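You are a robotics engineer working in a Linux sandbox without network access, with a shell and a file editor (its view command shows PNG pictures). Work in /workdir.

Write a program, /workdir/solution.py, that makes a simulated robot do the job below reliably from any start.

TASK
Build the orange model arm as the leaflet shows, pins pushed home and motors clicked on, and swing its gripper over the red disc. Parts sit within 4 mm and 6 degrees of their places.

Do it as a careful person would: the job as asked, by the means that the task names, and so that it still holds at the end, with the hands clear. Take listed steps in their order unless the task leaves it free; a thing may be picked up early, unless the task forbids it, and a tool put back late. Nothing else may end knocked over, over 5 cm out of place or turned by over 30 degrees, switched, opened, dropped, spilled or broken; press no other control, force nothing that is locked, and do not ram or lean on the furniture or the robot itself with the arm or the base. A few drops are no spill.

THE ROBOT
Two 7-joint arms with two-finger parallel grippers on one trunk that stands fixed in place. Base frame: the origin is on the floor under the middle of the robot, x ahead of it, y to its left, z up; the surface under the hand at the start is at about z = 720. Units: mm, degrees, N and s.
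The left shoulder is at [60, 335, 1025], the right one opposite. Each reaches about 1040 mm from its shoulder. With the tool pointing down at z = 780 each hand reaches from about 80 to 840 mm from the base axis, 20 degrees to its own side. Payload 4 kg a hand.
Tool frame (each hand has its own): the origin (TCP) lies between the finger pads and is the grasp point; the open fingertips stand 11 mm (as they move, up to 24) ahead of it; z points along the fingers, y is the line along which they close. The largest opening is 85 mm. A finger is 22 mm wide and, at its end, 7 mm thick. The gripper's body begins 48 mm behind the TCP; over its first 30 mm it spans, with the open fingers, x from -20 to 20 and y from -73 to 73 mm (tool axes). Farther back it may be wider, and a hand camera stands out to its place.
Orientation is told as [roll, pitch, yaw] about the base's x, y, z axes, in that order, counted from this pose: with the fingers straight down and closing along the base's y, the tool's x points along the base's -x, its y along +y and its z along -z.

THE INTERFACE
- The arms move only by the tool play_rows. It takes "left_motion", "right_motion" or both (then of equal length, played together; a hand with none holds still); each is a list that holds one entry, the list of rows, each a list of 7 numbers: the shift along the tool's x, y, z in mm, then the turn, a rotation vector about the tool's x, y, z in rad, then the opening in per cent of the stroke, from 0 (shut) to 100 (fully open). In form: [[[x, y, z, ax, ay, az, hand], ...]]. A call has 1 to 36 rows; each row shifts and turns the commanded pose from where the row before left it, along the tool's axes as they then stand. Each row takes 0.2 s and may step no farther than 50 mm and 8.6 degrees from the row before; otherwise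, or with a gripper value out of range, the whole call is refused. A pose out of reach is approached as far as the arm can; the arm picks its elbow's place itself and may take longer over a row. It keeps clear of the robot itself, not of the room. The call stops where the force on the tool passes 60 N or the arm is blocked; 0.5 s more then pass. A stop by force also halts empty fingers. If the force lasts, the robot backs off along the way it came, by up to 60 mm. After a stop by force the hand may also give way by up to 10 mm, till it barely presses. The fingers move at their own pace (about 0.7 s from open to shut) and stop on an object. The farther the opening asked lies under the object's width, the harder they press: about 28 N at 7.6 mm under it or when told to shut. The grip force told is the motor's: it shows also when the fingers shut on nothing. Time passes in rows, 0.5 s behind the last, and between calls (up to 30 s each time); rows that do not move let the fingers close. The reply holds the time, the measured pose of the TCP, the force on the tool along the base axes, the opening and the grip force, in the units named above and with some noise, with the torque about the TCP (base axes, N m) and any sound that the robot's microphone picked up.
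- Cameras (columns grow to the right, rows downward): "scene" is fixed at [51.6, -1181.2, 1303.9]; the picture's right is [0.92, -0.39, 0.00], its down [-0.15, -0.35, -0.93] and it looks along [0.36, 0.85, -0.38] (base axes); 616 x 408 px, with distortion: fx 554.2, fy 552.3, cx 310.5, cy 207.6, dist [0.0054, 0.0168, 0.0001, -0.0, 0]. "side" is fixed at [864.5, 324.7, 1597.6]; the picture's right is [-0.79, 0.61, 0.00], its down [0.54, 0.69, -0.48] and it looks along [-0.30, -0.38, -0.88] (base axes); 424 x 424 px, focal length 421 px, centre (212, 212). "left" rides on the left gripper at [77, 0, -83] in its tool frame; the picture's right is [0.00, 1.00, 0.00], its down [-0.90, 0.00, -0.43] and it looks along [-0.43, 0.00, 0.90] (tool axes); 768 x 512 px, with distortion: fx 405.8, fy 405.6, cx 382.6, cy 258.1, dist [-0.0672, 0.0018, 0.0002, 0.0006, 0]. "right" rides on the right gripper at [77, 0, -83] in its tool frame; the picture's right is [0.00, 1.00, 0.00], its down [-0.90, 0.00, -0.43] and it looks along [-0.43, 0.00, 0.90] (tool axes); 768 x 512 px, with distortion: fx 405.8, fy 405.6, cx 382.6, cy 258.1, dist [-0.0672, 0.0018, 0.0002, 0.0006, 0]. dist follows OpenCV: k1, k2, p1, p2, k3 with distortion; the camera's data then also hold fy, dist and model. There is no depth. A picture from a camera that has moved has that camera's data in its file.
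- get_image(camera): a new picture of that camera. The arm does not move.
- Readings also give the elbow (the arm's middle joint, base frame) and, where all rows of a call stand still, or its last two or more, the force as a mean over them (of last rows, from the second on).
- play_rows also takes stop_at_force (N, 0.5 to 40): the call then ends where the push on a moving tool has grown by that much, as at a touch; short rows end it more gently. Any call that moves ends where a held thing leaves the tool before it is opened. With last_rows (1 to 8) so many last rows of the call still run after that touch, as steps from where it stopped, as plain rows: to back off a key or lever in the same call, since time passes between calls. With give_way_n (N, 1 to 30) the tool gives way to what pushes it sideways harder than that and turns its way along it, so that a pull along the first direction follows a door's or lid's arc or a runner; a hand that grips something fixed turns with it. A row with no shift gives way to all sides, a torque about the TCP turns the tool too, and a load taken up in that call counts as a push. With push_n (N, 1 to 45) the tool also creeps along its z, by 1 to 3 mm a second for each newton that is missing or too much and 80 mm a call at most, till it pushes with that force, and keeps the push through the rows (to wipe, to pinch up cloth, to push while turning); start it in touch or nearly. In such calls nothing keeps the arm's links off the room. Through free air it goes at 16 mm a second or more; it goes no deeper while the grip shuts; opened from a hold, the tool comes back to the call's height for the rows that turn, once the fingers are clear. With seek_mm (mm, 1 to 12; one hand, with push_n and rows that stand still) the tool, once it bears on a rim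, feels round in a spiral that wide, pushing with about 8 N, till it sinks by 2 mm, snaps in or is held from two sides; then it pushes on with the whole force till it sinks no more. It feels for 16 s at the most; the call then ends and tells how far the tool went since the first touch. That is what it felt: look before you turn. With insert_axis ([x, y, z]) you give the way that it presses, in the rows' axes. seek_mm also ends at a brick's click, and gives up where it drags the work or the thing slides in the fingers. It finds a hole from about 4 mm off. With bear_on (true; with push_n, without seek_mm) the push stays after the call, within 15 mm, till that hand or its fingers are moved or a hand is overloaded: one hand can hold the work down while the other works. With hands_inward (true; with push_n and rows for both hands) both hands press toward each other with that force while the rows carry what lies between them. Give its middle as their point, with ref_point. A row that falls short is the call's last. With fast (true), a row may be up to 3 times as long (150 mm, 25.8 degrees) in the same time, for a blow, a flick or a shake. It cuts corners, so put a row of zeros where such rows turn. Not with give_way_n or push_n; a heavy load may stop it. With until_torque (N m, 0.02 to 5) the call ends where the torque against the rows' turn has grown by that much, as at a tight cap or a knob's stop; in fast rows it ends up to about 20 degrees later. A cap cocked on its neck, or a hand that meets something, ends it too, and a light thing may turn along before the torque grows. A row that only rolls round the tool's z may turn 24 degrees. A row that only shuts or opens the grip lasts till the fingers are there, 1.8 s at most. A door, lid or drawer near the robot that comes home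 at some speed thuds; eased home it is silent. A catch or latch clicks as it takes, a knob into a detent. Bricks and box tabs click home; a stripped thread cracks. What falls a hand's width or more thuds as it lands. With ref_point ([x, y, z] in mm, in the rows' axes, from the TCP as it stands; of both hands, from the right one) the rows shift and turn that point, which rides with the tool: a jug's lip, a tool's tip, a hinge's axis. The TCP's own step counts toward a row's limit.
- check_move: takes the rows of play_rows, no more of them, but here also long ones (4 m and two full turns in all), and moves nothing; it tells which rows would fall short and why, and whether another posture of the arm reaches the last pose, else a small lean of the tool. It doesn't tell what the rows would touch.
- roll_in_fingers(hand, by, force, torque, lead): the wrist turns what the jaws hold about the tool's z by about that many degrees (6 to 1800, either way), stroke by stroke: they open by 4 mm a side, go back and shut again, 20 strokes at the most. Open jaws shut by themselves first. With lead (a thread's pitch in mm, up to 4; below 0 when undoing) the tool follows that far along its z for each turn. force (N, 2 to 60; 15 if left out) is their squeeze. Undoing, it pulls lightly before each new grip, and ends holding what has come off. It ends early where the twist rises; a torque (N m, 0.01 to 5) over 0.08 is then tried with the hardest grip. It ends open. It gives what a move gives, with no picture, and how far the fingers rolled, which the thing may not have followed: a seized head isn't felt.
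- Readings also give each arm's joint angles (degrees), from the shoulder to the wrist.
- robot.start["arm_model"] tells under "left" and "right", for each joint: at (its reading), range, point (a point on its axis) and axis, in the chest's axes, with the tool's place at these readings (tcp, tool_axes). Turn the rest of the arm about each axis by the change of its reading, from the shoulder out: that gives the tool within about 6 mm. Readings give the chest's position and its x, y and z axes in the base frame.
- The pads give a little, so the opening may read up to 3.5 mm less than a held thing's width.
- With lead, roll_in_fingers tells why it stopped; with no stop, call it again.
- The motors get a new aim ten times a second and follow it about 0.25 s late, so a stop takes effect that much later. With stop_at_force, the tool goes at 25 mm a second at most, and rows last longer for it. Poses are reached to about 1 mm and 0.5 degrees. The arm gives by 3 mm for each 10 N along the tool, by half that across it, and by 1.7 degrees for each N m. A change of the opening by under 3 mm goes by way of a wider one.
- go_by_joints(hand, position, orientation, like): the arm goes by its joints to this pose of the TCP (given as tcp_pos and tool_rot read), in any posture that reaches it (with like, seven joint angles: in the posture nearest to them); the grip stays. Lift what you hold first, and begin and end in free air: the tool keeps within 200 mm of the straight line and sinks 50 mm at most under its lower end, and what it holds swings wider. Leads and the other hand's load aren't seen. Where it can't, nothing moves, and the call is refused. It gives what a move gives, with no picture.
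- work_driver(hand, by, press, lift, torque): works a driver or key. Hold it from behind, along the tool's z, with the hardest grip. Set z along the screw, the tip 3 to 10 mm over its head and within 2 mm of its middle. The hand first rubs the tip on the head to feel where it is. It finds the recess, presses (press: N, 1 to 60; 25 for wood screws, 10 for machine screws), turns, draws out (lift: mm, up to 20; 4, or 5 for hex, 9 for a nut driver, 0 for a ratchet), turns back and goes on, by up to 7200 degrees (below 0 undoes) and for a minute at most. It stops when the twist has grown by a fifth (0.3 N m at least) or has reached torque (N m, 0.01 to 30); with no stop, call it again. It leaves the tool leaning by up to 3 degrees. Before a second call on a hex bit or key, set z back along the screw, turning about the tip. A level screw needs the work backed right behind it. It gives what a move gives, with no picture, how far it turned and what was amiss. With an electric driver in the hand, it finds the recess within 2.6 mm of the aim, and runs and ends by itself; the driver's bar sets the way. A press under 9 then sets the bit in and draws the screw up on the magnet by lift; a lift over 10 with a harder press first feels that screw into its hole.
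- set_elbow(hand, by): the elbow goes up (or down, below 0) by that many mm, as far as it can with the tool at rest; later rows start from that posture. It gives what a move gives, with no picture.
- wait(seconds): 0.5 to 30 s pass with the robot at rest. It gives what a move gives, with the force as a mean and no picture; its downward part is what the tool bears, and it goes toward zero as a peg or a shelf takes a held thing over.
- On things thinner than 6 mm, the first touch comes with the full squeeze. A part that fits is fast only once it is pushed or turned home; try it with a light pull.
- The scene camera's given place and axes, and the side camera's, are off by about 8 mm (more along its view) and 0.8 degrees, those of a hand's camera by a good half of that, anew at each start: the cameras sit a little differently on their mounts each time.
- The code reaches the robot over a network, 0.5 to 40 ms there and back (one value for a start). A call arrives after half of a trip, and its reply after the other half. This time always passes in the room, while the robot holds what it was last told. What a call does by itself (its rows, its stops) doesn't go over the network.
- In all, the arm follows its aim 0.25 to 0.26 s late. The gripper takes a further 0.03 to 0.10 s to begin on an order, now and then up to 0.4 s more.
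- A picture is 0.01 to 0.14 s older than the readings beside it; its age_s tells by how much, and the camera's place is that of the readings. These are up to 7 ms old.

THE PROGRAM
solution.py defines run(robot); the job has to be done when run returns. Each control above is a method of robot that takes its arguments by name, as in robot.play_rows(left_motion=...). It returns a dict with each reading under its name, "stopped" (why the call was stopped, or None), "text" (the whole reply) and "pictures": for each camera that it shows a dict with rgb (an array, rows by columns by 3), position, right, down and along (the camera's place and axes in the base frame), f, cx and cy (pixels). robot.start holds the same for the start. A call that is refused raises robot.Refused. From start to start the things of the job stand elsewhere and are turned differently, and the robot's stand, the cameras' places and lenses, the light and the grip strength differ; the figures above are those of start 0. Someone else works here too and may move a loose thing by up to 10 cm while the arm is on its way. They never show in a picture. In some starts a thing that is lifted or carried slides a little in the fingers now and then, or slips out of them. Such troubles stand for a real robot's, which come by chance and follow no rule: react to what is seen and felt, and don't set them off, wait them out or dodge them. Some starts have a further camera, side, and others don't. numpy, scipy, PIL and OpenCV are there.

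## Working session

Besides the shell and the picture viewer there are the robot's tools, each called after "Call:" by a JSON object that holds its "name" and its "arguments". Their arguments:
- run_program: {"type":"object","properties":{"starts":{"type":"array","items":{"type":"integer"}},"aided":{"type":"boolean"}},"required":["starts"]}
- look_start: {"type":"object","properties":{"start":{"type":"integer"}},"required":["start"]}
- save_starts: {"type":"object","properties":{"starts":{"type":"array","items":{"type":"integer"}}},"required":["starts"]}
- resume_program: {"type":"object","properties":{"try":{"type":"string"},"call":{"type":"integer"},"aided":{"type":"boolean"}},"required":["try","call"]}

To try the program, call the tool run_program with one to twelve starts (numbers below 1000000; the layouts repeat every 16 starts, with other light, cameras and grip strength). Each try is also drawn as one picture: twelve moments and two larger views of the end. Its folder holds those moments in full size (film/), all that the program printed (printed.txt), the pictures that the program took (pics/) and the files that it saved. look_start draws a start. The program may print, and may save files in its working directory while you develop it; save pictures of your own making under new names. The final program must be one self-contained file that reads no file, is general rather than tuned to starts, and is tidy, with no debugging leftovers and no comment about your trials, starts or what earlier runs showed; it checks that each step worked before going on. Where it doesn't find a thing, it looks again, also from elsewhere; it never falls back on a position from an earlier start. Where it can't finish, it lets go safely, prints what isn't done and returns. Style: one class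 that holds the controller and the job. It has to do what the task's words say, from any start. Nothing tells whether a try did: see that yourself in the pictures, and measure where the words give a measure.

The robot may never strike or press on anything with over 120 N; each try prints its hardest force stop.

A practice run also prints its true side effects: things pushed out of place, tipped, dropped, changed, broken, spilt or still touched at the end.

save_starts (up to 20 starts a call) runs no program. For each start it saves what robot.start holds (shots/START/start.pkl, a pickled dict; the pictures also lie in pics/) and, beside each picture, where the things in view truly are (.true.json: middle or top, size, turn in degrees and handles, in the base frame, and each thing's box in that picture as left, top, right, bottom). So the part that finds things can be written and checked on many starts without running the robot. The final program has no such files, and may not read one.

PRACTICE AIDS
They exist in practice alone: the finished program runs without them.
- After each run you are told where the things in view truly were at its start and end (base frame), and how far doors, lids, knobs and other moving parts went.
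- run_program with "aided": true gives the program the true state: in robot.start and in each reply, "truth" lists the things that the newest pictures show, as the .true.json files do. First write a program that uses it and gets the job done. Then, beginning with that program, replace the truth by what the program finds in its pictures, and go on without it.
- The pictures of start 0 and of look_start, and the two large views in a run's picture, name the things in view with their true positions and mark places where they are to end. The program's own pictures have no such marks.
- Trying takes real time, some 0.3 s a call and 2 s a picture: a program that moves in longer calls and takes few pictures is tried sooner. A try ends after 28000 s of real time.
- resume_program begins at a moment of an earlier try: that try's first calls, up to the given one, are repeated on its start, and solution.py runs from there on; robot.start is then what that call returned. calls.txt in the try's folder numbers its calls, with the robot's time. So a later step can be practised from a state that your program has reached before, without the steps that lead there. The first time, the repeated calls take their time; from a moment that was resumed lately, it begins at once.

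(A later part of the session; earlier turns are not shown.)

```bash
cd /workdir && cat src/g_*.py src/i_*.py
```

```text
# ---------------------------------------------------------------- the job

OTHER = {"left": "right", "right": "left"}
OPEN = 85.0
HOVER = 70.0
ASIDE = -25.0
FIXTURES = ("plate", "stand", "leaflet")
FOUND = 0.5

# How sure a pose is before a fit: mm along and degrees about three axes.
RESTING = (15, 15, 0.03, 0.03, 0.03, 12)
LEANING = (8, 8, 8, 10, 10, 10)
GRIPPED = (3, 0.3, 3, 1, 6, 1)
SEATED = (1, 1, 0.5, 1, 1, 3)


class Stuck(Exception):
    """The job cannot go on."""


def cheapest(costs, judge, bound=np.inf):
    """The best option below the bound, where judge(k) makes option k with a cost of at least costs[k], or None."""
    best = None
    for k in np.argsort(costs):
        if costs[k] >= bound:
            break
        option = judge(k)
        if option and option.cost < bound:
            best, bound = option, option.cost
    return best


def grid(xs, ys, zs):
    return np.stack(np.meshgrid(xs, ys, zs), -1).reshape(-1, 3).astype(float)


def backed(T, distance):
    """A tool pose drawn back along the fingers."""
    return T @ shift(z=-distance)


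class Builder:
    """Finds the parts of the model arm, puts them together as the leaflet shows, and swings the arm over the disc."""

    def __init__(self, robot):
        self.robot, self.reading = robot, robot.start
        self.kit = make_kit()
        self.arms = {hand: measure_arm(robot.start, hand) for hand in SIDE}
        self.aim = {hand: self.tool(hand) for hand in SIDE}
        self.opening = dict.fromkeys(SIDE, OPEN)
        self.mounts = {hand: inverse(self.aim[hand]) @ told_pose(robot.start["pictures"][hand]) for hand in SIDE}
        self.table = 720.0
        self.unknown_height = 265.0
        self.places = {}
        self.held = {}
        self.missing = {}
        self.built = []
        self.clicks = 0
        self.swung = False

    # ------------------------------------------------------------ moving

    def tool(self, hand):
        return from_angles(self.reading[hand + "_tcp_pos"], self.reading[hand + "_tool_rot"])

    def width(self, hand):
        return float(np.clip(self.reading[hand + "_grip_width"], 0, OPEN))

    def holder(self, name):
        return next((hand for hand, load in self.held.items() if load.name == name), None)

    def rows(self, hand, poses):
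        chain = [self.aim[hand], *poses]
        return {hand + "_motion": [[[*map(float, to_step(inverse(a) @ b)), 100 * self.opening[hand] / OPEN]
                                    for a, b in zip(chain, poses)]]}

    def play(self, hand, poses, **options):
        """Runs the tool through the poses. False if it was stopped, fell short or lost its load."""
        for first in range(0, len(poses), 36):
            self.reading = self.robot.play_rows(**self.rows(hand, poses[first:first + 36]), **options)
            self.clicks += sum("heard" in line and ("snap" in line or "click" in line)
                               for line in self.reading["text"].splitlines())
            through = not self.reading["stopped"] and "out of reach" not in self.reading["text"]
            self.aim[hand] = poses[first:first + 36][-1] if through and "push_n" not in options else self.tool(hand)
            if hand in self.held and not through and self.width(hand) < self.held[hand].width - 5:
                self.reading = self.robot.wait(seconds=0.7)
            for each in [each for each in self.held if self.width(each) < 2.5]:
                name = self.held.pop(each).name
                print(f"The {name} slipped out of the fingers.")
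                self.missing[name], through = np.r_[self.tool(each)[:2, 3], self.table], False
            if not through:
                return False
        return True

    @staticmethod
    def line(A, B, pace=40.0, long_way=False):
        distance, degrees = apart(A, B)
        count = max(distance / pace, (360 - degrees if long_way else degrees) / 7, 1)
        while True:
            poses = between(A, B, int(np.ceil(count)), long_way)
            if max(apart(a, b)[1] for a, b in zip([A, *poses], poses)) < 8.3:
                return list(poses)
            count *= 1.15

    def move(self, hand, T, pace=20.0, **options):
        return self.play(hand, self.line(self.aim[hand], T, pace), **options)

    def set_fingers(self, hand, opening):
        if abs(opening - self.opening[hand]) > 0.5:
            self.opening[hand] = float(opening)
            self.play(hand, [self.aim[hand]] * 2)

    def creep(self, hand, T, way, stages):
        """Comes up to T along a way, correcting at each stage what friction in the joints has left over."""
        for count, back in enumerate((*stages, 0, 0, 0)):
            now = self.tool(hand)
            error = T[:3, 3] - now[:3, 3]
            if count > len(stages) and np.linalg.norm(np.cross(error, way)) < 0.45 and abs(error @ way) < 1:
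                break
            self.aim[hand] = now
            if not self.move(hand, shift(*(-way * back)) @ T, 10, stop_at_force=6):
                return False
        return True

    def strain(self, hand, poses):
        """What it costs the arm to hold each pose: tilt, joints near their limits, reaching across. inf: out of reach."""
        arm, poses = self.arms[hand], np.asarray(poses)
        flat = poses.reshape(-1, 4, 4)
        cost = np.full(len(flat), np.inf)
        wrist = flat[:, :3, 3] - arm.hand * flat[:, :3, 2]
        tilt, across = angle(flat[:, :3, 2], -Z), -arm.side * wrist[:, 1]
        near = (np.linalg.norm(wrist - arm.shoulder, axis=1) < arm.upper + arm.fore) & (tilt < 125) & (across < 260)
        if near.any():
            bent = postures(arm, flat[near])
            room = (bent.room - abs(np.degrees(SWIVELS) - 25) / 15).max(1)
            room = np.minimum(room, arm.limits[6, 1] - abs(bent.joints[:, USUAL, 6]))
            cost[near] = np.where(room > 3, (tilt[near] / 35) ** 2 + ramp(room, 15, 3) * 3
                                  + ramp(across[near], -150, 260) * 1.5, np.inf)
        return cost.reshape(poses.shape[:-2])

    def scenery(self, *but):
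        """Shape and pose of every known thing."""
        poses = {**self.places, **{load.name: self.tool(hand) @ inverse(load.pose) for hand, load in self.held.items()}}
        return [(self.kit[name].form, T) for name, T in poses.items() if name not in but]

    def obstacles(self, *but):
        """Points on every thing that lies about, and fences where the neighbours' work begins."""
        clouds = [placed(self.kit[name], T) for name, T in self.places.items() if name not in but]
        for xs in ((-420, -440), (500, 520, 560, 600)) if "plate" in self.places else ():
            fence = apply(self.places["plate"], grid(xs, np.arange(-100, 400, 15), np.arange(10, 101, 15)))
            clouds.append(SimpleNamespace(**extent(fence)))
        return clouds

    def height(self, form, T):
        return (form.points @ T[2, :3]).min() + T[2, 3] - self.table - self.unknown_height

    def bodies(self, hand, T):
        """The hand, and its load if it has one, each with its pose when the tool is at T."""
        loads = [self.held[hand]] if hand in self.held else []
        return [(hand_body(2 * round(self.width(hand) / 2)), T)] + [(self.kit[load.name], T @ inverse(load.pose))
                                                                    for load in loads]

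    def clearance(self, hand, T, clouds, limit):
        """How far the hand and its load would stay from the clouds and the table."""
        for body, P in self.bodies(hand, T):
            limit = least_gap(body.form, P, clouds, min(limit, self.height(body.form, P)))
        return limit

    def routes(self, hand, start, goal):
        """Ways from start to goal that keep clear of things, the lowest first: straight, or up, across and down."""
        arm, other = self.arms[hand], OTHER[hand]
        clouds = self.obstacles() + [placed(body, T) for body, T in self.bodies(other, self.tool(other))]
        ends = [self.clearance(hand, T, clouds, 25) - 1.5 for T in (start, goal)]
        for lift in (None, 0, 30, 60, 100, 150, 210):
            corners = [start.copy(), goal.copy()]
            if lift is not None:
                corners[0][2, 3] = corners[1][2, 3] = max(start[2, 3], goal[2, 3]) + lift
            up, down = self.line(start, corners[0], 25), self.line(corners[1], goal, 25)
            for long_way in (False, True):
                across = self.line(*corners, long_way=long_way)
                bent = postures(arm, [start] + up + across + down)
                if (bent.room.max(1)[1:].min() < min(1, bent.room[0].max() - 1)
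                        or abs(np.diff(bent.joints[:, USUAL, 6])).max() > 200):
                    continue
                needs = [(T, min(end, 8)) for part, end in zip((up, down), ends) for T in part]
                for T in across:
                    away = [apart(T, end) for end in (start, goal)]
                    needs.append((T, min(22, *(end + 0.4 * mm + 0.5 * degrees for end, (mm, degrees) in zip(ends, away)))))
                if all(self.clearance(hand, T, clouds, need + 1) > need for T, need in needs):
                    yield [T for leg, A in zip((up, across, down), (start, *corners))
                           if len(leg) > 1 or max(apart(A, leg[0])) > 0.01 for T in leg + leg[-1:]]

    def reachable(self, hand, poses):
        try:
            reply = self.robot.check_move(**self.rows(hand, poses[::-(len(poses) // 34 + 1)][::-1]))
        except self.robot.Refused:
            return False
        return not reply.get(hand + " hand would fall short")

    def travel(self, hand, goal, detour=True):
        """Takes the hand through free air to the goal. False if it doesn't get there or loses its load."""
        if apart(self.aim[hand], self.tool(hand))[0] > 3:
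            self.aim[hand] = self.tool(hand)
        for poses in itertools.islice(self.routes(hand, self.aim[hand], goal), 4):
            if not poses or self.reachable(hand, poses):
                return self.play(hand, poses) and apart(self.tool(hand), goal)[0] < 8
        home = from_angles((470, 200 * SIDE[hand], self.table + 330), (0, 0, 90 * SIDE[hand]))
        return detour and self.travel(hand, home, False) and self.travel(hand, goal, False)

    def park(self, hand):
        goal = from_angles((370, 450 * SIDE[hand], self.table + 290), (0, 0, 70 * SIDE[hand]))
        return apart(self.tool(hand), goal)[0] < 30 or self.travel(hand, goal)

    # ------------------------------------------------------------ planning

    def seat(self, step):
        """Where a part belongs. The arm is built swung aside, so that it stands clear of the disc."""
        if step.name == "turret" and step.name not in self.built:
            return pose(self.places[step.parent][:3, 3], self.places["plate"][:3, :3]) @ step.seat @ turn(Z, ASIDE)
        return self.places[step.parent] @ step.seat

    def stance(self, grip, T, cost, clouds, own, path):
        """Checks a tool pose at a part: room for the shut hand along the path, and for the open one to come or go."""
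        shut, room = hand_shape(round(grip.width)), 8.0
        if self.height(shut, T) < 2.5:
            return None
        for offset in path:
            room = least_gap(shut, shift(*offset) @ T, clouds, room)
            if room < 1.5:
                return None
        best = None
        for spare, extra in ((20, 0), (13, 0.2), (7, 0.5)):
            opening, free = min(OPEN, grip.width + spare), room
            for back in (0, 10, 22, 45, HOVER):
                if free >= 1.5:
                    free = least_gap(hand_shape(round(opening)), backed(T, back), clouds + [own], free)
            total = cost + extra + 3 * ramp(free, 8, 1.5)
            if free >= 1.5 and (best is None or total < best.cost):
                best = SimpleNamespace(grip=grip, pose=T, opening=opening, cost=total)
            if free == room:
                break
        return best

    def stances(self, hand, name, P, grips, path=(np.zeros(3),), clouds=None):
        """For a part at pose P: a floor for the cost of each grip, and a function that gives a grip's best stance."""
        thing = self.kit[name]
        clouds, own = self.obstacles(name) if clouds is None else clouds, placed(thing, P)
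        poses = P @ thing.twins @ np.array([grip.pose for grip in grips])[:, None]
        costs = self.strain(hand, poses)

        def judge(g, k):
            T = poses[g, k]
            stance = self.stance(grips[g], T, costs[g, k], clouds, own, path)
            if stance and self.strain(hand, [backed(T, HOVER), shift(*path[-1]) @ T]).max() < np.inf:
                stance.twin = thing.twins[k]
                return stance

        return costs.min(1), functools.lru_cache(None)(lambda g: cheapest(costs[g], functools.partial(judge, g)))

    def way_in(self, step, P):
        """The shifts by which a part stands off its seat on its way in."""
        return [-back * (P[:3, :3] @ step.way) for back in (0, 8, 18, step.depth + 5, step.depth + 30)]

    @staticmethod
    def shortlist(grips, stances, count):
        """The best few stances, each costed with its grip."""
        floors, best = stances
        floors, found = floors + [grip.cost for grip in grips], []
        for g in np.argsort(floors):
            if np.isinf(floors[g]) or len(found) == count:
                break
            found += [SimpleNamespace(**{**vars(stance), "cost": stance.cost + grips[g].cost})
                      for stance in [best(g)] if stance]
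        return found

    def meeting(self, name, giver, given, taken):
        """Where in the air two hands can both hold a part by these tool poses in its axes."""
        apart_axis = aligned(unit(given[:3, 2] - taken[:3, 2]), -SIDE[giver] * Y)
        centred = shift(*-(given[:3, 3] + taken[:3, 3]) / 2)
        poses = np.array([pose(spot) @ turn(Z, yaw) @ turn(Y, pitch) @ apart_axis @ centred
                          for spot in grid((480, 600), (-80, 80), self.table + np.array((150, 300)))
                          for yaw in (-25, 0, 25) for pitch in range(0, 360, 15)])
        costs = (self.strain(giver, poses @ given) + self.strain(OTHER[giver], poses @ taken)
                 + (poses[:, 2, 3] - self.table) / 300)
        clouds, form = self.obstacles(name), hand_shape(50)

        def judge(k):
            P = poses[k]
            ends = {giver: P @ given, OTHER[giver]: P @ taken}
            bodies = [(self.kit[name].form, P)] + [(form, backed(T, back)) for T in ends.values() for back in (0, HOVER)]
            if (all(min(self.height(body, T), least_gap(body, T, clouds, 31)) > 30 for body, T in bodies)
                    and all(self.strain(hand, backed(T, HOVER)) < np.inf for hand, T in ends.items())):
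                return SimpleNamespace(pose=P, cost=costs[k])

        return cheapest(costs, judge)

    def plan_passing(self, name, giver, picks, puts, bound):
        """The best hand-over that leads from one of the picks to one of the other hand's puts."""
        thing = self.kit[name]
        triples = [(pick, put, twin @ put.grip.pose) for pick in picks for put in puts
                   for twin in thing.twins[::2 if thing.is_round else 1]]
        spreads = np.array([angle(pick.grip.pose[:3, 2], taken[:3, 2]) for pick, _, taken in triples])
        costs = np.array([pick.cost + put.cost for pick, put, _ in triples]) + np.where(
            spreads > 55, 3 + (spreads / 90) ** 2, np.inf)

        def judge(k):
            pick, put, taken = triples[k]
            given, opening, room = pick.grip.pose, min(OPEN, put.grip.width + 16), 8.0
            for giving, taking, backs in ((pick.grip.width, opening, ((0, 0), (0, 15), (0, 40))),
                                          (min(OPEN, pick.grip.width + 12), put.grip.width, ((0, 0), (15, 0), (40, 0)))):
                for giver_back, taker_back in backs:
                    room = gap(hand_shape(round(taking)), inverse(backed(given, giver_back)) @ backed(taken, taker_back),
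                               hand_body(2 * round(giving / 2)).cloud, room)
                    if room < 3:
                        return None
            meeting = self.meeting(name, giver, given, taken)
            return meeting and SimpleNamespace(
                hand=giver, pick=pick, taken=SimpleNamespace(pose=taken, width=put.grip.width), opening=opening,
                meeting=meeting.pose, cost=costs[k] + 2 * ramp(room, 8, 3) + max(meeting.cost - 6, 0) / 4)

        return cheapest(costs, judge, bound)

    def plan(self, name, P, path):
        """How to take a lying part so that it can be brought to pose P: by one hand, or by way of the other."""
        grips, best = self.kit[name].grips, None
        picks = {hand: self.stances(hand, name, self.places[name], grips) for hand in SIDE}
        puts = {hand: self.stances(hand, name, P, grips, path) for hand in SIDE}
        for hand in SIDE:
            def judge(g):
                pick = picks[hand][1](g)
                put = pick and puts[hand][1](g)
                return put and SimpleNamespace(hand=hand, pick=pick, cost=grips[g].cost + pick.cost + put.cost)

            floors = picks[hand][0] + puts[hand][0] + [grip.cost for grip in grips]
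            best = cheapest(floors, judge, best.cost if best else np.inf) or best
        for hand in SIDE if best is None or best.cost > 8 else ():
            best = self.plan_passing(name, hand, self.shortlist(grips, picks[hand], 25),
                                     self.shortlist(grips, puts[OTHER[hand]], 25), best.cost - 2 if best else np.inf) or best
        return best

    def free_spots(self, name, rests):
        """Poses on the table, the best first, where a part would lie well clear of the plate and of everything else."""
        thing, clouds = self.kit[name], self.obstacles(name)
        spots = apply(self.places["plate"], grid(np.arange(-280, 421, 35), np.arange(-210, 141, 35), [0]))
        spots = spots[(spots[:, 0] > 420) & (spots[:, 0] < 740)]
        points = np.vstack([cloud.points[::6, :2] for cloud in clouds])
        room = np.array([np.linalg.norm(points - spot[:2], axis=1).min() for spot in spots]) - thing.form.radius
        reach = np.linalg.norm(spots - self.middle("plate"), axis=1)
        return [pose(spots[k]) @ turn(Z, yaw) @ shift(*-apply(rest, thing.form.middle)[:2]) @ rest
                for k in np.argsort(reach / 12 - np.minimum(room, 60))[:6] if room[k] > -30
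                for rest in rests for yaw in ((0,) if thing.is_round and rest[2, 2] > 0.99 else (0, 90, 180, 270))]

    def in_the_way(self, step):
        """The loose parts that lie where this part has to go."""
        P = self.seat(step)
        return [name for name, T in self.places.items() if name not in (*FIXTURES, *self.built)
                and any(gap(self.kit[step.name].form, shift(*offset) @ P, placed(self.kit[name], T).points, 4) < 4
                        for offset in self.way_in(step, P)) and name != step.name]
```

```bash
cd /workdir && cat src/h_*.py src/j_*.py src/k_*.py
```

```text
    # ------------------------------------------------------------ seeing

    def view_of(self, hand, picture):
        view, other = make_view(picture), OTHER[hand]
        view.hand, view.tool, view.camera = hand, self.tool(hand), self.tool(hand) @ self.mounts[hand]
        view.screens = [(shape(hand_shape(round(self.width(hand))).solids[:8]), view.tool, 0.5),
                        (hand_shape(round(self.width(other))), self.tool(other), 1.5)]
        return view

    def look(self, hand):
        return self.view_of(hand, self.robot.get_image(camera=hand)["pictures"][hand])

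    def look_at(self, target, distance, unlike=(), hands=tuple(SIDE), slants=(10, 30), ways=range(0, 360, 30), name=None):
        """A picture of a spot, from a free place that differs from the views given: a list of one view, or of none."""
        eyes = [turn(Z, way) @ turn(Y, slant) @ shift(z=distance) for slant in slants for way in ways]
        poses = np.array([pose(target) @ eye @ turn(X, 180) @ roll @ inverse(CAMERA) for eye in eyes for roll in ROUND[::2]])
        hands = [hand for hand in hands if hand not in self.held]
        clouds, spots, form = self.obstacles(), target + grid(*[(-12, 12)] * 2, (0, 15)), hand_shape(round(OPEN))
        costs = [np.zeros(0)]
        for hand in hands:
            cost = self.strain(hand, poses) + np.array([np.dot(apart(self.aim[hand], T), (1 / 400, 1 / 120)) for T in poses])
            for view in unlike:
                cost += 4 * ramp(angle((poses @ CAMERA)[:, :3, 3] - target, view.camera[:3, 3] - target), 45, 10)
                cost += 3 * (view.hand == hand) * ramp(np.array([apart(view.tool, T)[1] for T in poses]), 90, 20)
            costs.append(cost)
        costs = np.concatenate(costs)

        def judge(k):
            hand, T = hands[k // len(poses)], poses[k % len(poses)]
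            eye = SimpleNamespace(screens=[], camera=T @ CAMERA)
            if min(least_gap(form, T, clouds, 26), self.height(form, T)) > 25:
                return SimpleNamespace(k=k, hand=hand, pose=T,
                                       cost=costs[k] + 8 * covered(eye, spots, self.scenery(name, "plate")).mean())

        for _ in range(3):
            best = cheapest(costs, judge)
            if best is None:
                break
            if self.park(OTHER[best.hand]) and self.travel(best.hand, best.pose):
                self.set_fingers(best.hand, OPEN)
                return [self.look(best.hand)]
            costs[best.k] = np.inf
        return []

    def middle(self, name, T=None):
        return apply(self.places[name] if T is None else T, self.kit[name].form.middle)

    def refine(self, name, views, T, spread, reaches=(6, 4, 2.5, 2, 2), axes=None):
        """Fits a thing to the views from pose T; the spread is along the room's axes, or those given."""
        thing, others = self.kit[name], self.scenery(name)
        frame = inverse(T) @ (pose(self.middle(name, T)) if axes is None else axes)
        views = best_views(views, apply(T, thing.cloud[::len(thing.cloud) // 20]))
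        T = fit(views, thing.form, T, spread, others, reaches, frame)
        score, share = rate(views, thing, T, others)
        return SimpleNamespace(pose=T, score=score, share=share)

    def overlaps(self, name, T):
        """Whether a thing at T would lie deep in the table or in another known thing."""
        cloud = apply(T, self.kit[name].cloud[::5])
        return cloud[:, 2].min() < self.table - 3 or any(gap(form, P, cloud, 0) < -3.5 for form, P in self.scenery(name))

    def settle_on(self, name, views, T):
        """The best fit near T: lying flat, or else leaning on something."""
        best = self.refine(name, views, T, RESTING, (8, 5, 3, 2, 2))
        if 0.15 < best.score < 0.8 and name not in FIXTURES:
            if least_gap(self.kit[name].form, best.pose, self.obstacles(name), 6) < 6:
                leaning = self.refine(name, views, best.pose, LEANING, (12, 10, 8, 6, 4, 2.5, 2, 2))
                if leaning.score > best.score + 0.05:
                    return leaning
        return best

    def search(self, name, views, rests, effort=1):
        """Looks for a thing in the views, lying on the table or the plate in one of the rests."""
        thing = self.kit[name]
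        shrink = 4 if thing.form.radius > 100 else 2
        pitch = 2.0 * shrink
        spots = grid(np.arange(340, 1050 if name == "leaflet" else 980, pitch), np.arange(-750, 700, pitch), [self.table])
        if "plate" in self.places and name != "plate":
            x, y, _ = apply(inverse(self.places["plate"]), spots).T
            spots[:, 2] += 10 * ((abs(x - 70) < 125) & (abs(y) < 60))
            spots = spots[(x > -420) & (x < 560)]
        best = SimpleNamespace(pose=None, score=0.0, share=0.0)
        for rest in rests if views else ():
            rest = shift(*-apply(rest, thing.form.middle)[:2]) @ rest
            radius = np.linalg.norm(apply(rest, thing.form.points)[:, :2], axis=1).max()
            repeats = sum(angle(twin[:3, :3] @ rest[2, :3], rest[2, :3]) < 1 for twin in thing.twins)
            yaws = np.arange(0, 360 / repeats, min(15, np.degrees(1.5 * pitch / radius)))
            if name in FIXTURES:
                yaws = yaws[abs((yaws - heading(X if name == "leaflet" else -Y) + 180) % 360 - 180) < 25]
            for T in match(views, thing, [turn(Z, yaw) @ rest for yaw in yaws], spots, shrink, self.scenery(name), effort):
                found = self.settle_on(name, views, T)
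                if found.score > best.score and found.share > 0.45 and not self.overlaps(name, found.pose):
                    best = found
                if best.score > (0.75 if len(rests) == 1 else 0.82):
                    return best
        return self.polish(name, views, best) if best.score > 0.3 else best

    def polish(self, name, views, found):
        """Starts a fit anew from a little to each side, in case it has caught on a neighbouring edge."""
        along = unit(found.pose[:3, np.argmax(self.kit[name].form.reach * (abs(found.pose[2, :3]) < 0.7))] * (1, 1, 0))
        nudged = [self.refine(name, views, shift(*(5 * sign * way)) @ found.pose, RESTING, (4, 3, 2, 2))
                  for way in (along, np.cross(Z, along)) for sign in (1, -1)]
        return max([found] + nudged, key=lambda each: each.score)

    def recognise(self, name, views, effort=1):
        """The best pose of a part in the views: lying as usual, in the rack if it is a pin, or in any other way."""
        rests, options = self.kit[name].rests, []
        for slot in RACK if "pin" in name else ():
            found = self.refine(name, views, self.places["stand"] @ slot, (3, 3, 1, 4, 4, 4))
            if found.score > FOUND and not any(
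                    other != name and self.kit[other] is self.kit[name] and misfit(self.kit[name], T, found.pose) < 10
                    for other, T in self.places.items()):
                return found
        options.append(self.search(name, views, rests[:1], effort))
        if options[0].score < 0.68 and effort > 1:
            options.append(self.search(name, views, rests[1:], effort))
        return max(options, key=lambda found: found.score)

    def find(self, name):
        """Looks for a missing part from ever new places: around where it was last, then all over the bench."""
        near, views = self.missing[name], []
        tour = sorted(apply(self.places["plate"], grid((-230, 70, 370), (-110, 130), [0])),
                      key=lambda spot: np.linalg.norm(spot - near))
        for target in [near, near] + 2 * tour:
            self.unknown_height = 60.0
            views = views[-4:] + self.look_at(target, 380, views[-4:])
            found = self.recognise(name, views[-2:], 2)
            if found.score > 0.35:
                views += self.look_at(self.middle(name, found.pose), 270, views[-2:], slants=(15, 35))
                found = max(self.settle_on(name, views[-3:], found.pose), self.recognise(name, views[-3:], 2),
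                            key=lambda each: each.score)
            if found.score > FOUND and found.share > 0.9:
                self.places[name], self.unknown_height = found.pose, 0.0
                del self.missing[name]
                return self.check_around(views[-3:], name)
        raise Stuck(f"the {name} was not found")

    def lose(self, name):
        """Notes that a part is not where it was thought to be, and so is nothing that stood on it."""
        for each in [each.name for each in STEPS if each.parent == name and each.name in self.built]:
            self.lose(each)
        self.missing[name] = np.r_[self.middle(name)[:2], self.table]
        self.built, self.swung = [each for each in self.built if each != name], False
        del self.places[name]

    def check_around(self, views, but):
        """Follows the loose parts that the views show well, and notes those that are gone."""
        for name in [name for name in self.places if name not in (but, *FIXTURES, *self.built)]:
            score, share = rate(views, self.kit[name], self.places[name], self.scenery(name))
            if share > 0.8 and score < 0.3:
                found = self.refine(name, views, self.places[name], RESTING, (10, 6, 4, 2.5, 2))
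                if found.score > FOUND:
                    self.places[name] = found.pose
                elif found.score < 0.3:
                    self.lose(name)

    def gauge(self, views, names, reaches, seen=None):
        """Fits the mounts of both cameras, the table's height and the named things to the views."""
        for reach in reaches:
            things = [(self.kit[name].form, self.places[name]) for name in names]
            self.mounts, poses, rise = calibrate(views, things, self.mounts, reach, seen)
            self.places.update(zip(names, poses))
            self.table, seen = self.table + rise, None
            for view in views:
                view.camera = view.tool @ self.mounts[view.hand]

    def find_fixture(self, name, views, target, distance, **aspect):
        """Finds the plate, the stand or the leaflet in the last views, taking more of them if need be."""
        for count in range(6):
            found = [self.search(name, [view], self.kit[name].rests, 2) for view in views[-1 if count else 0:]]
            if any(each.score > 0.4 for each in found):
                self.places[name] = max(found, key=lambda each: each.score).pose
                return views
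            views = views + self.look_at(target + 150 * Y * (0, 1, -1)[count % 3], distance, views, **aspect)
        raise Stuck(f"the {name} was not found")

    def tour(self):
        """Finds the plate and the leaflet, then takes pictures of the plate from all sides and of the whole bench."""
        views = [self.view_of(hand, self.robot.start["pictures"][hand]) for hand in SIDE]
        views = self.find_fixture("plate", views, np.array([620, 0, self.table]), 480)
        centre, gauges = self.middle("plate"), []
        views += self.find_fixture("leaflet", [], np.array([880, centre[1], self.table + 100]), 540,
                                   hands=["right"], slants=(45, 55), ways=(165, 180, 195))
        self.unknown_height = 120.0
        for hand, x in (("right", 760), ("right", 450), ("right", None), ("left", None), ("left", 450), ("left", 760)):
            if x:
                views += self.look_at(np.array([x, centre[1] + 300 * SIDE[hand], self.table]), 400, [], [hand], (10, 25, 40))
            else:
                for _ in range(3):
                    gauges += self.look_at(centre, 320, gauges, [hand], (15, 30))
        return views, gauges

    def survey(self, views, gauges):
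        """Gauges both hand cameras on the plate, finds every part, and gauges the cameras again on them all."""
        seen = [self.refine("plate", [view], self.places["plate"], (15, 15, 15, 1.5, 1.5, 3),
                            (24, 16, 10, 6, 4, 2.5, 2)).pose for view in gauges]
        self.gauge(gauges, ["plate"], (2, 4, 3, 2), seen)
        views = views + gauges
        for view in views:
            view.camera = view.tool @ self.mounts[view.hand]
        self.places["leaflet"] = self.refine("leaflet", views, self.places["leaflet"], RESTING, (14, 9, 6, 4, 2.5)).pose
        self.places["leaflet"][2, 3] = self.table
        stand = self.refine("stand", views, self.places["plate"] @ shift(-220, -15), RESTING)
        if stand.score > 0.35:
            self.places["stand"] = stand.pose
        else:
            self.find_fixture("stand", views, stand.pose[:3, 3], 330)
        self.gauge(views, ["plate", "stand"], (4, 2.5))
        for effort, least in ((1, 0.62), (3, FOUND)):
            for name in [name for name in self.kit if name not in self.places]:
                found = self.recognise(name, views, effort)
                if found.score > least:
                    self.places[name] = found.pose
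            self.gauge(views, [name for name in self.places if name != "leaflet"], (2.5, 2))
        self.missing = {name: self.middle("plate") for name in self.kit if name not in self.places}
        self.unknown_height = 0.0

    # ------------------------------------------------------------ handling

    def let_go(self, hand, opening):
        """Opens the fingers, leaves the load where it is, and draws back."""
        load = self.held.pop(hand, None)
        if load:
            self.places[load.name] = self.tool(hand) @ inverse(load.pose)
        self.set_fingers(hand, opening)
        self.move(hand, backed(self.aim[hand], 25), 9)
        self.move(hand, backed(self.aim[hand], HOVER - 25))

    def clasp(self, hand, name, T, grip):
        """Goes from hovering to tool pose T and shuts the fingers. False if they don't close on the part."""
        if self.creep(hand, T, T[:3, 2], (22, 6)):
            opening = self.opening[hand]
            self.set_fingers(hand, 0)
            if grip.width - 5 < self.width(hand) < grip.width + 3:
                self.held[hand] = SimpleNamespace(name=name, pose=grip.pose, width=grip.width)
                return True
            self.set_fingers(hand, opening)
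        self.let_go(hand, self.opening[hand])
        return False

    def take(self, hand, name, pick):
        """Picks up a lying part, after a last look at it."""
        self.park(OTHER[hand])
        self.set_fingers(hand, pick.opening)
        if not self.travel(hand, backed(pick.pose, HOVER)):
            return False
        view, before = self.look(hand), self.places[name]
        found = self.refine(name, [view], before, RESTING, (8, 5, 3, 2, 2))
        if found.score < FOUND:
            self.lose(name)
            return False
        self.places[name] = found.pose
        self.check_around([view], name)
        if self.missing or misfit(self.kit[name], before, found.pose) > 4:
            return False
        if not self.clasp(hand, name, found.pose @ inverse(before) @ pick.pose, pick.grip):
            self.lose(name)
            return False
        del self.places[name]
        return self.move(hand, shift(z=25) @ self.aim[hand], 9)

    def follow_load(self, hand, view):
        """Measures how a part sits in the fingers, also after it has slid. False if the view doesn't show it."""
        load = self.held[hand]
        thing, tool = self.kit[load.name], self.tool(hand)
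        T = tool @ inverse(load.pose)
        found = self.refine(load.name, [view], T, GRIPPED, (8, 5, 3, 2, 2), tool)
        if found.score < 0.7:
            turns = [tool @ turn(Y, degrees) @ inverse(load.pose) for degrees in (0, *range(-72, 73, 6))]
            spots = grid(np.arange(-24, 25, 2), [0], np.arange(-10, 31, 2)) @ tool[:3, :3].T
            for P in match([view], thing, turns, spots, 4, self.scenery(load.name)):
                found = max(found, self.refine(load.name, [view], P, GRIPPED, (5, 3, 2, 2), tool),
                            key=lambda each: each.score - misfit(thing, T, each.pose) / 400)
        if found.score > 0.4:
            load.pose = inverse(found.pose) @ tool
        return found.score > 0.4

    def pass_over(self, giver, passing):
        """Hands the load to the other hand."""
        taker, load = OTHER[giver], self.held[giver]
        self.set_fingers(taker, passing.opening)
        if not (self.park(taker) and self.travel(giver, passing.meeting @ load.pose)):
            return False
        planned = load.pose
        self.follow_load(giver, self.look(giver))
        if misfit(self.kit[load.name], inverse(planned), inverse(load.pose)) > 3:
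            return False
        if not self.travel(taker, backed(self.tool(giver) @ inverse(load.pose) @ passing.taken.pose, HOVER)):
            return False
        found = self.refine(load.name, [self.look(taker)], self.tool(giver) @ inverse(load.pose), (2, 2, 2, 1, 1, 1))
        if giver not in self.held or not self.clasp(taker, load.name, found.pose @ passing.taken.pose, passing.taken):
            return False
        self.held.pop(giver, None)
        self.let_go(giver, min(OPEN, load.width + 12))
        return self.park(giver)

    def bring(self, name, P, path):
        """One move toward holding a part so that it can be put at pose P. Gives hand and stance once it can."""
        hand = self.holder(name)
        if hand is None:
            plan = self.plan(name, P, path)
            if plan is None:
                raise Stuck(f"there is no room to handle the {name}")
            if not self.take(plan.hand, name, plan.pick):
                return None
            hand = plan.hand
        load, grips = self.held[hand], self.kit[name].grips
        put = self.stances(hand, name, P, [load], path)[1](0)
        if put is None or put.cost > 7:
            puts = self.shortlist(grips, self.stances(OTHER[hand], name, P, grips, path), 25)
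            passing = self.plan_passing(name, hand, [SimpleNamespace(grip=load, cost=0)], puts,
                                        put.cost - 2 if put else np.inf)
            if passing:
                self.pass_over(hand, passing)
                return None
        if put is None:
            self.lay_down(hand)
        return put and (hand, put)

    def lay_down(self, hand):
        """Lays the load on a free patch of the table, in whichever way this grip allows."""
        load = self.held[hand]
        thing, path = self.kit[load.name], [back * Z for back in (0, 10, 30)]
        for P in self.free_spots(load.name, thing.rests):
            put = self.stances(hand, load.name, P, [load], path)[1](0)
            if (put and put.cost < 7 and least_gap(thing.form, P, self.obstacles(), 12) >= 12
                    and self.park(OTHER[hand]) and self.travel(hand, shift(z=30) @ put.pose)):
                self.follow_load(hand, self.look(hand))
                drop = self.height(thing.form, self.tool(hand) @ inverse(load.pose))
                self.move(hand, shift(z=-drop - 1) @ self.tool(hand), 5, stop_at_force=4)
                self.let_go(hand, put.opening)
                if load.name in self.places:
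                    found = self.settle_on(load.name, [self.look(hand)], P @ put.twin)
                    self.places[load.name] = found.pose
                    if found.score < FOUND:
                        self.lose(load.name)
            if hand not in self.held:
                return
        raise Stuck(f"there is no room to lay down the {load.name}")

    def move_aside(self, name):
        """Takes a loose part out of the way."""
        grips = self.kit[name].grips
        picks = [(pick, hand) for hand in SIDE
                 for pick in self.shortlist(grips, self.stances(hand, name, self.places[name], grips), 8)]
        if not picks:
            raise Stuck(f"there is no room to take the {name}")
        pick, hand = min(picks, key=lambda entry: entry[0].cost)
        if self.take(hand, name, pick):
            self.lay_down(hand)

    def follow(self, name, views, spread=SEATED):
        """Measures a built part anew; whatever stands on it goes along. False if the views don't show it."""
        found = self.refine(name, views, self.places[name], spread, (8, 5, 3, 2, 2))
        if found.score > 0.4 and found.share > 0.3:
            self.shift_built(name, found.pose @ inverse(self.places[name]))
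        return found.score > 0.4

    def shift_built(self, name, change):
        self.places[name] = change @ self.places[name]
        for each in STEPS:
            if each.parent == name and each.name in self.built:
                self.shift_built(each.name, change)

    def off_seat(self, step, T):
        """How far (mm) a part at T stands out of its seat, and how far its ends lie beside it."""
        P = self.seat(step)
        way = P[:3, :3] @ step.way
        out = (self.middle(step.name, P) - self.middle(step.name, T)) @ way
        return out, misfit(self.kit[step.name], P, shift(*(out * way)) @ T)

    def insert(self, step, hand, put):
        """Brings the held part before its seat, lines it up by eye, and pushes it in by feel."""
        load, P = self.held[hand], self.seat(step)
        if not (self.park(OTHER[hand]) and self.travel(hand, shift(*self.way_in(step, P)[-1]) @ put.pose)):
            return False
        view, planned = self.look(hand), load.pose
        if not self.follow_load(hand, view):
            return self.lay_down(hand)
        if step.parent != "plate":
            self.follow(step.parent, [view])
        P = self.seat(step)
        T, way = P @ put.twin @ load.pose, P[:3, :3] @ step.way
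        if np.dot(apart(T, put.pose), (1, 1)) > 10:
            return False

        def short():
            return (T[:3, 3] - self.tool(hand)[:3, 3]) @ way

        clicks = self.clicks
        self.creep(hand, shift(*(-way * (step.depth + 2))) @ T, way, (8, 3))
        if hand in self.held:
            self.move(hand, shift(*(way * 1.5)) @ T, 4, stop_at_force=6)
        if hand in self.held and (short() > 2.5 or step.clicks and self.clicks == clicks):
            self.play(hand, [self.aim[hand]] * 3, push_n=14 if step.clicks else 8, seek_mm=4,
                      insert_axis=[float(v) for v in way @ self.aim[hand][:3, :3]])
        if hand not in self.held:
            return False
        if short() > max(2.5, step.depth - 12):
            self.move(hand, shift(*(-way * (step.depth + 20))) @ T, 6)
            return False
        self.let_go(hand, put.opening)
        found = self.refine(step.name, [self.look(hand)], P @ put.twin, (1.5, 1.5, 1.5, 2, 2, 3), (10, 6, 4, 2.5, 2))
        self.places[step.name] = found.pose
        if found.score < 0.4:
            self.lose(step.name)
            return False
        print(step.name, self.off_seat(step, found.pose), self.clicks - clicks)
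        self.built.append(step.name)
        return True

    # ------------------------------------------------------------ the steps

    def assemble(self, step):
        """One move toward having this step of the leaflet done."""
        for hand in [hand for hand, load in self.held.items() if load.name != step.name]:
            return self.lay_down(hand)
        for name in self.missing if not self.held else ():
            return self.find(name)
        for name in self.in_the_way(step) if not self.held else ():
            return self.move_aside(name)
        P = self.seat(step)
        ready = self.bring(step.name, P, self.way_in(step, P))
        if ready:
            self.insert(step, *ready)

    def build(self, last=None):
        tries = dict.fromkeys(STEP, 0)
        while len(self.built) < len(STEPS) and last not in self.built:
            step = next(each for each in STEPS if each.name not in self.built)
            tries[step.name] += 1
            if tries[step.name] > 6:
                raise Stuck(f"the {step.name} would not go on")
            self.assemble(step)
```

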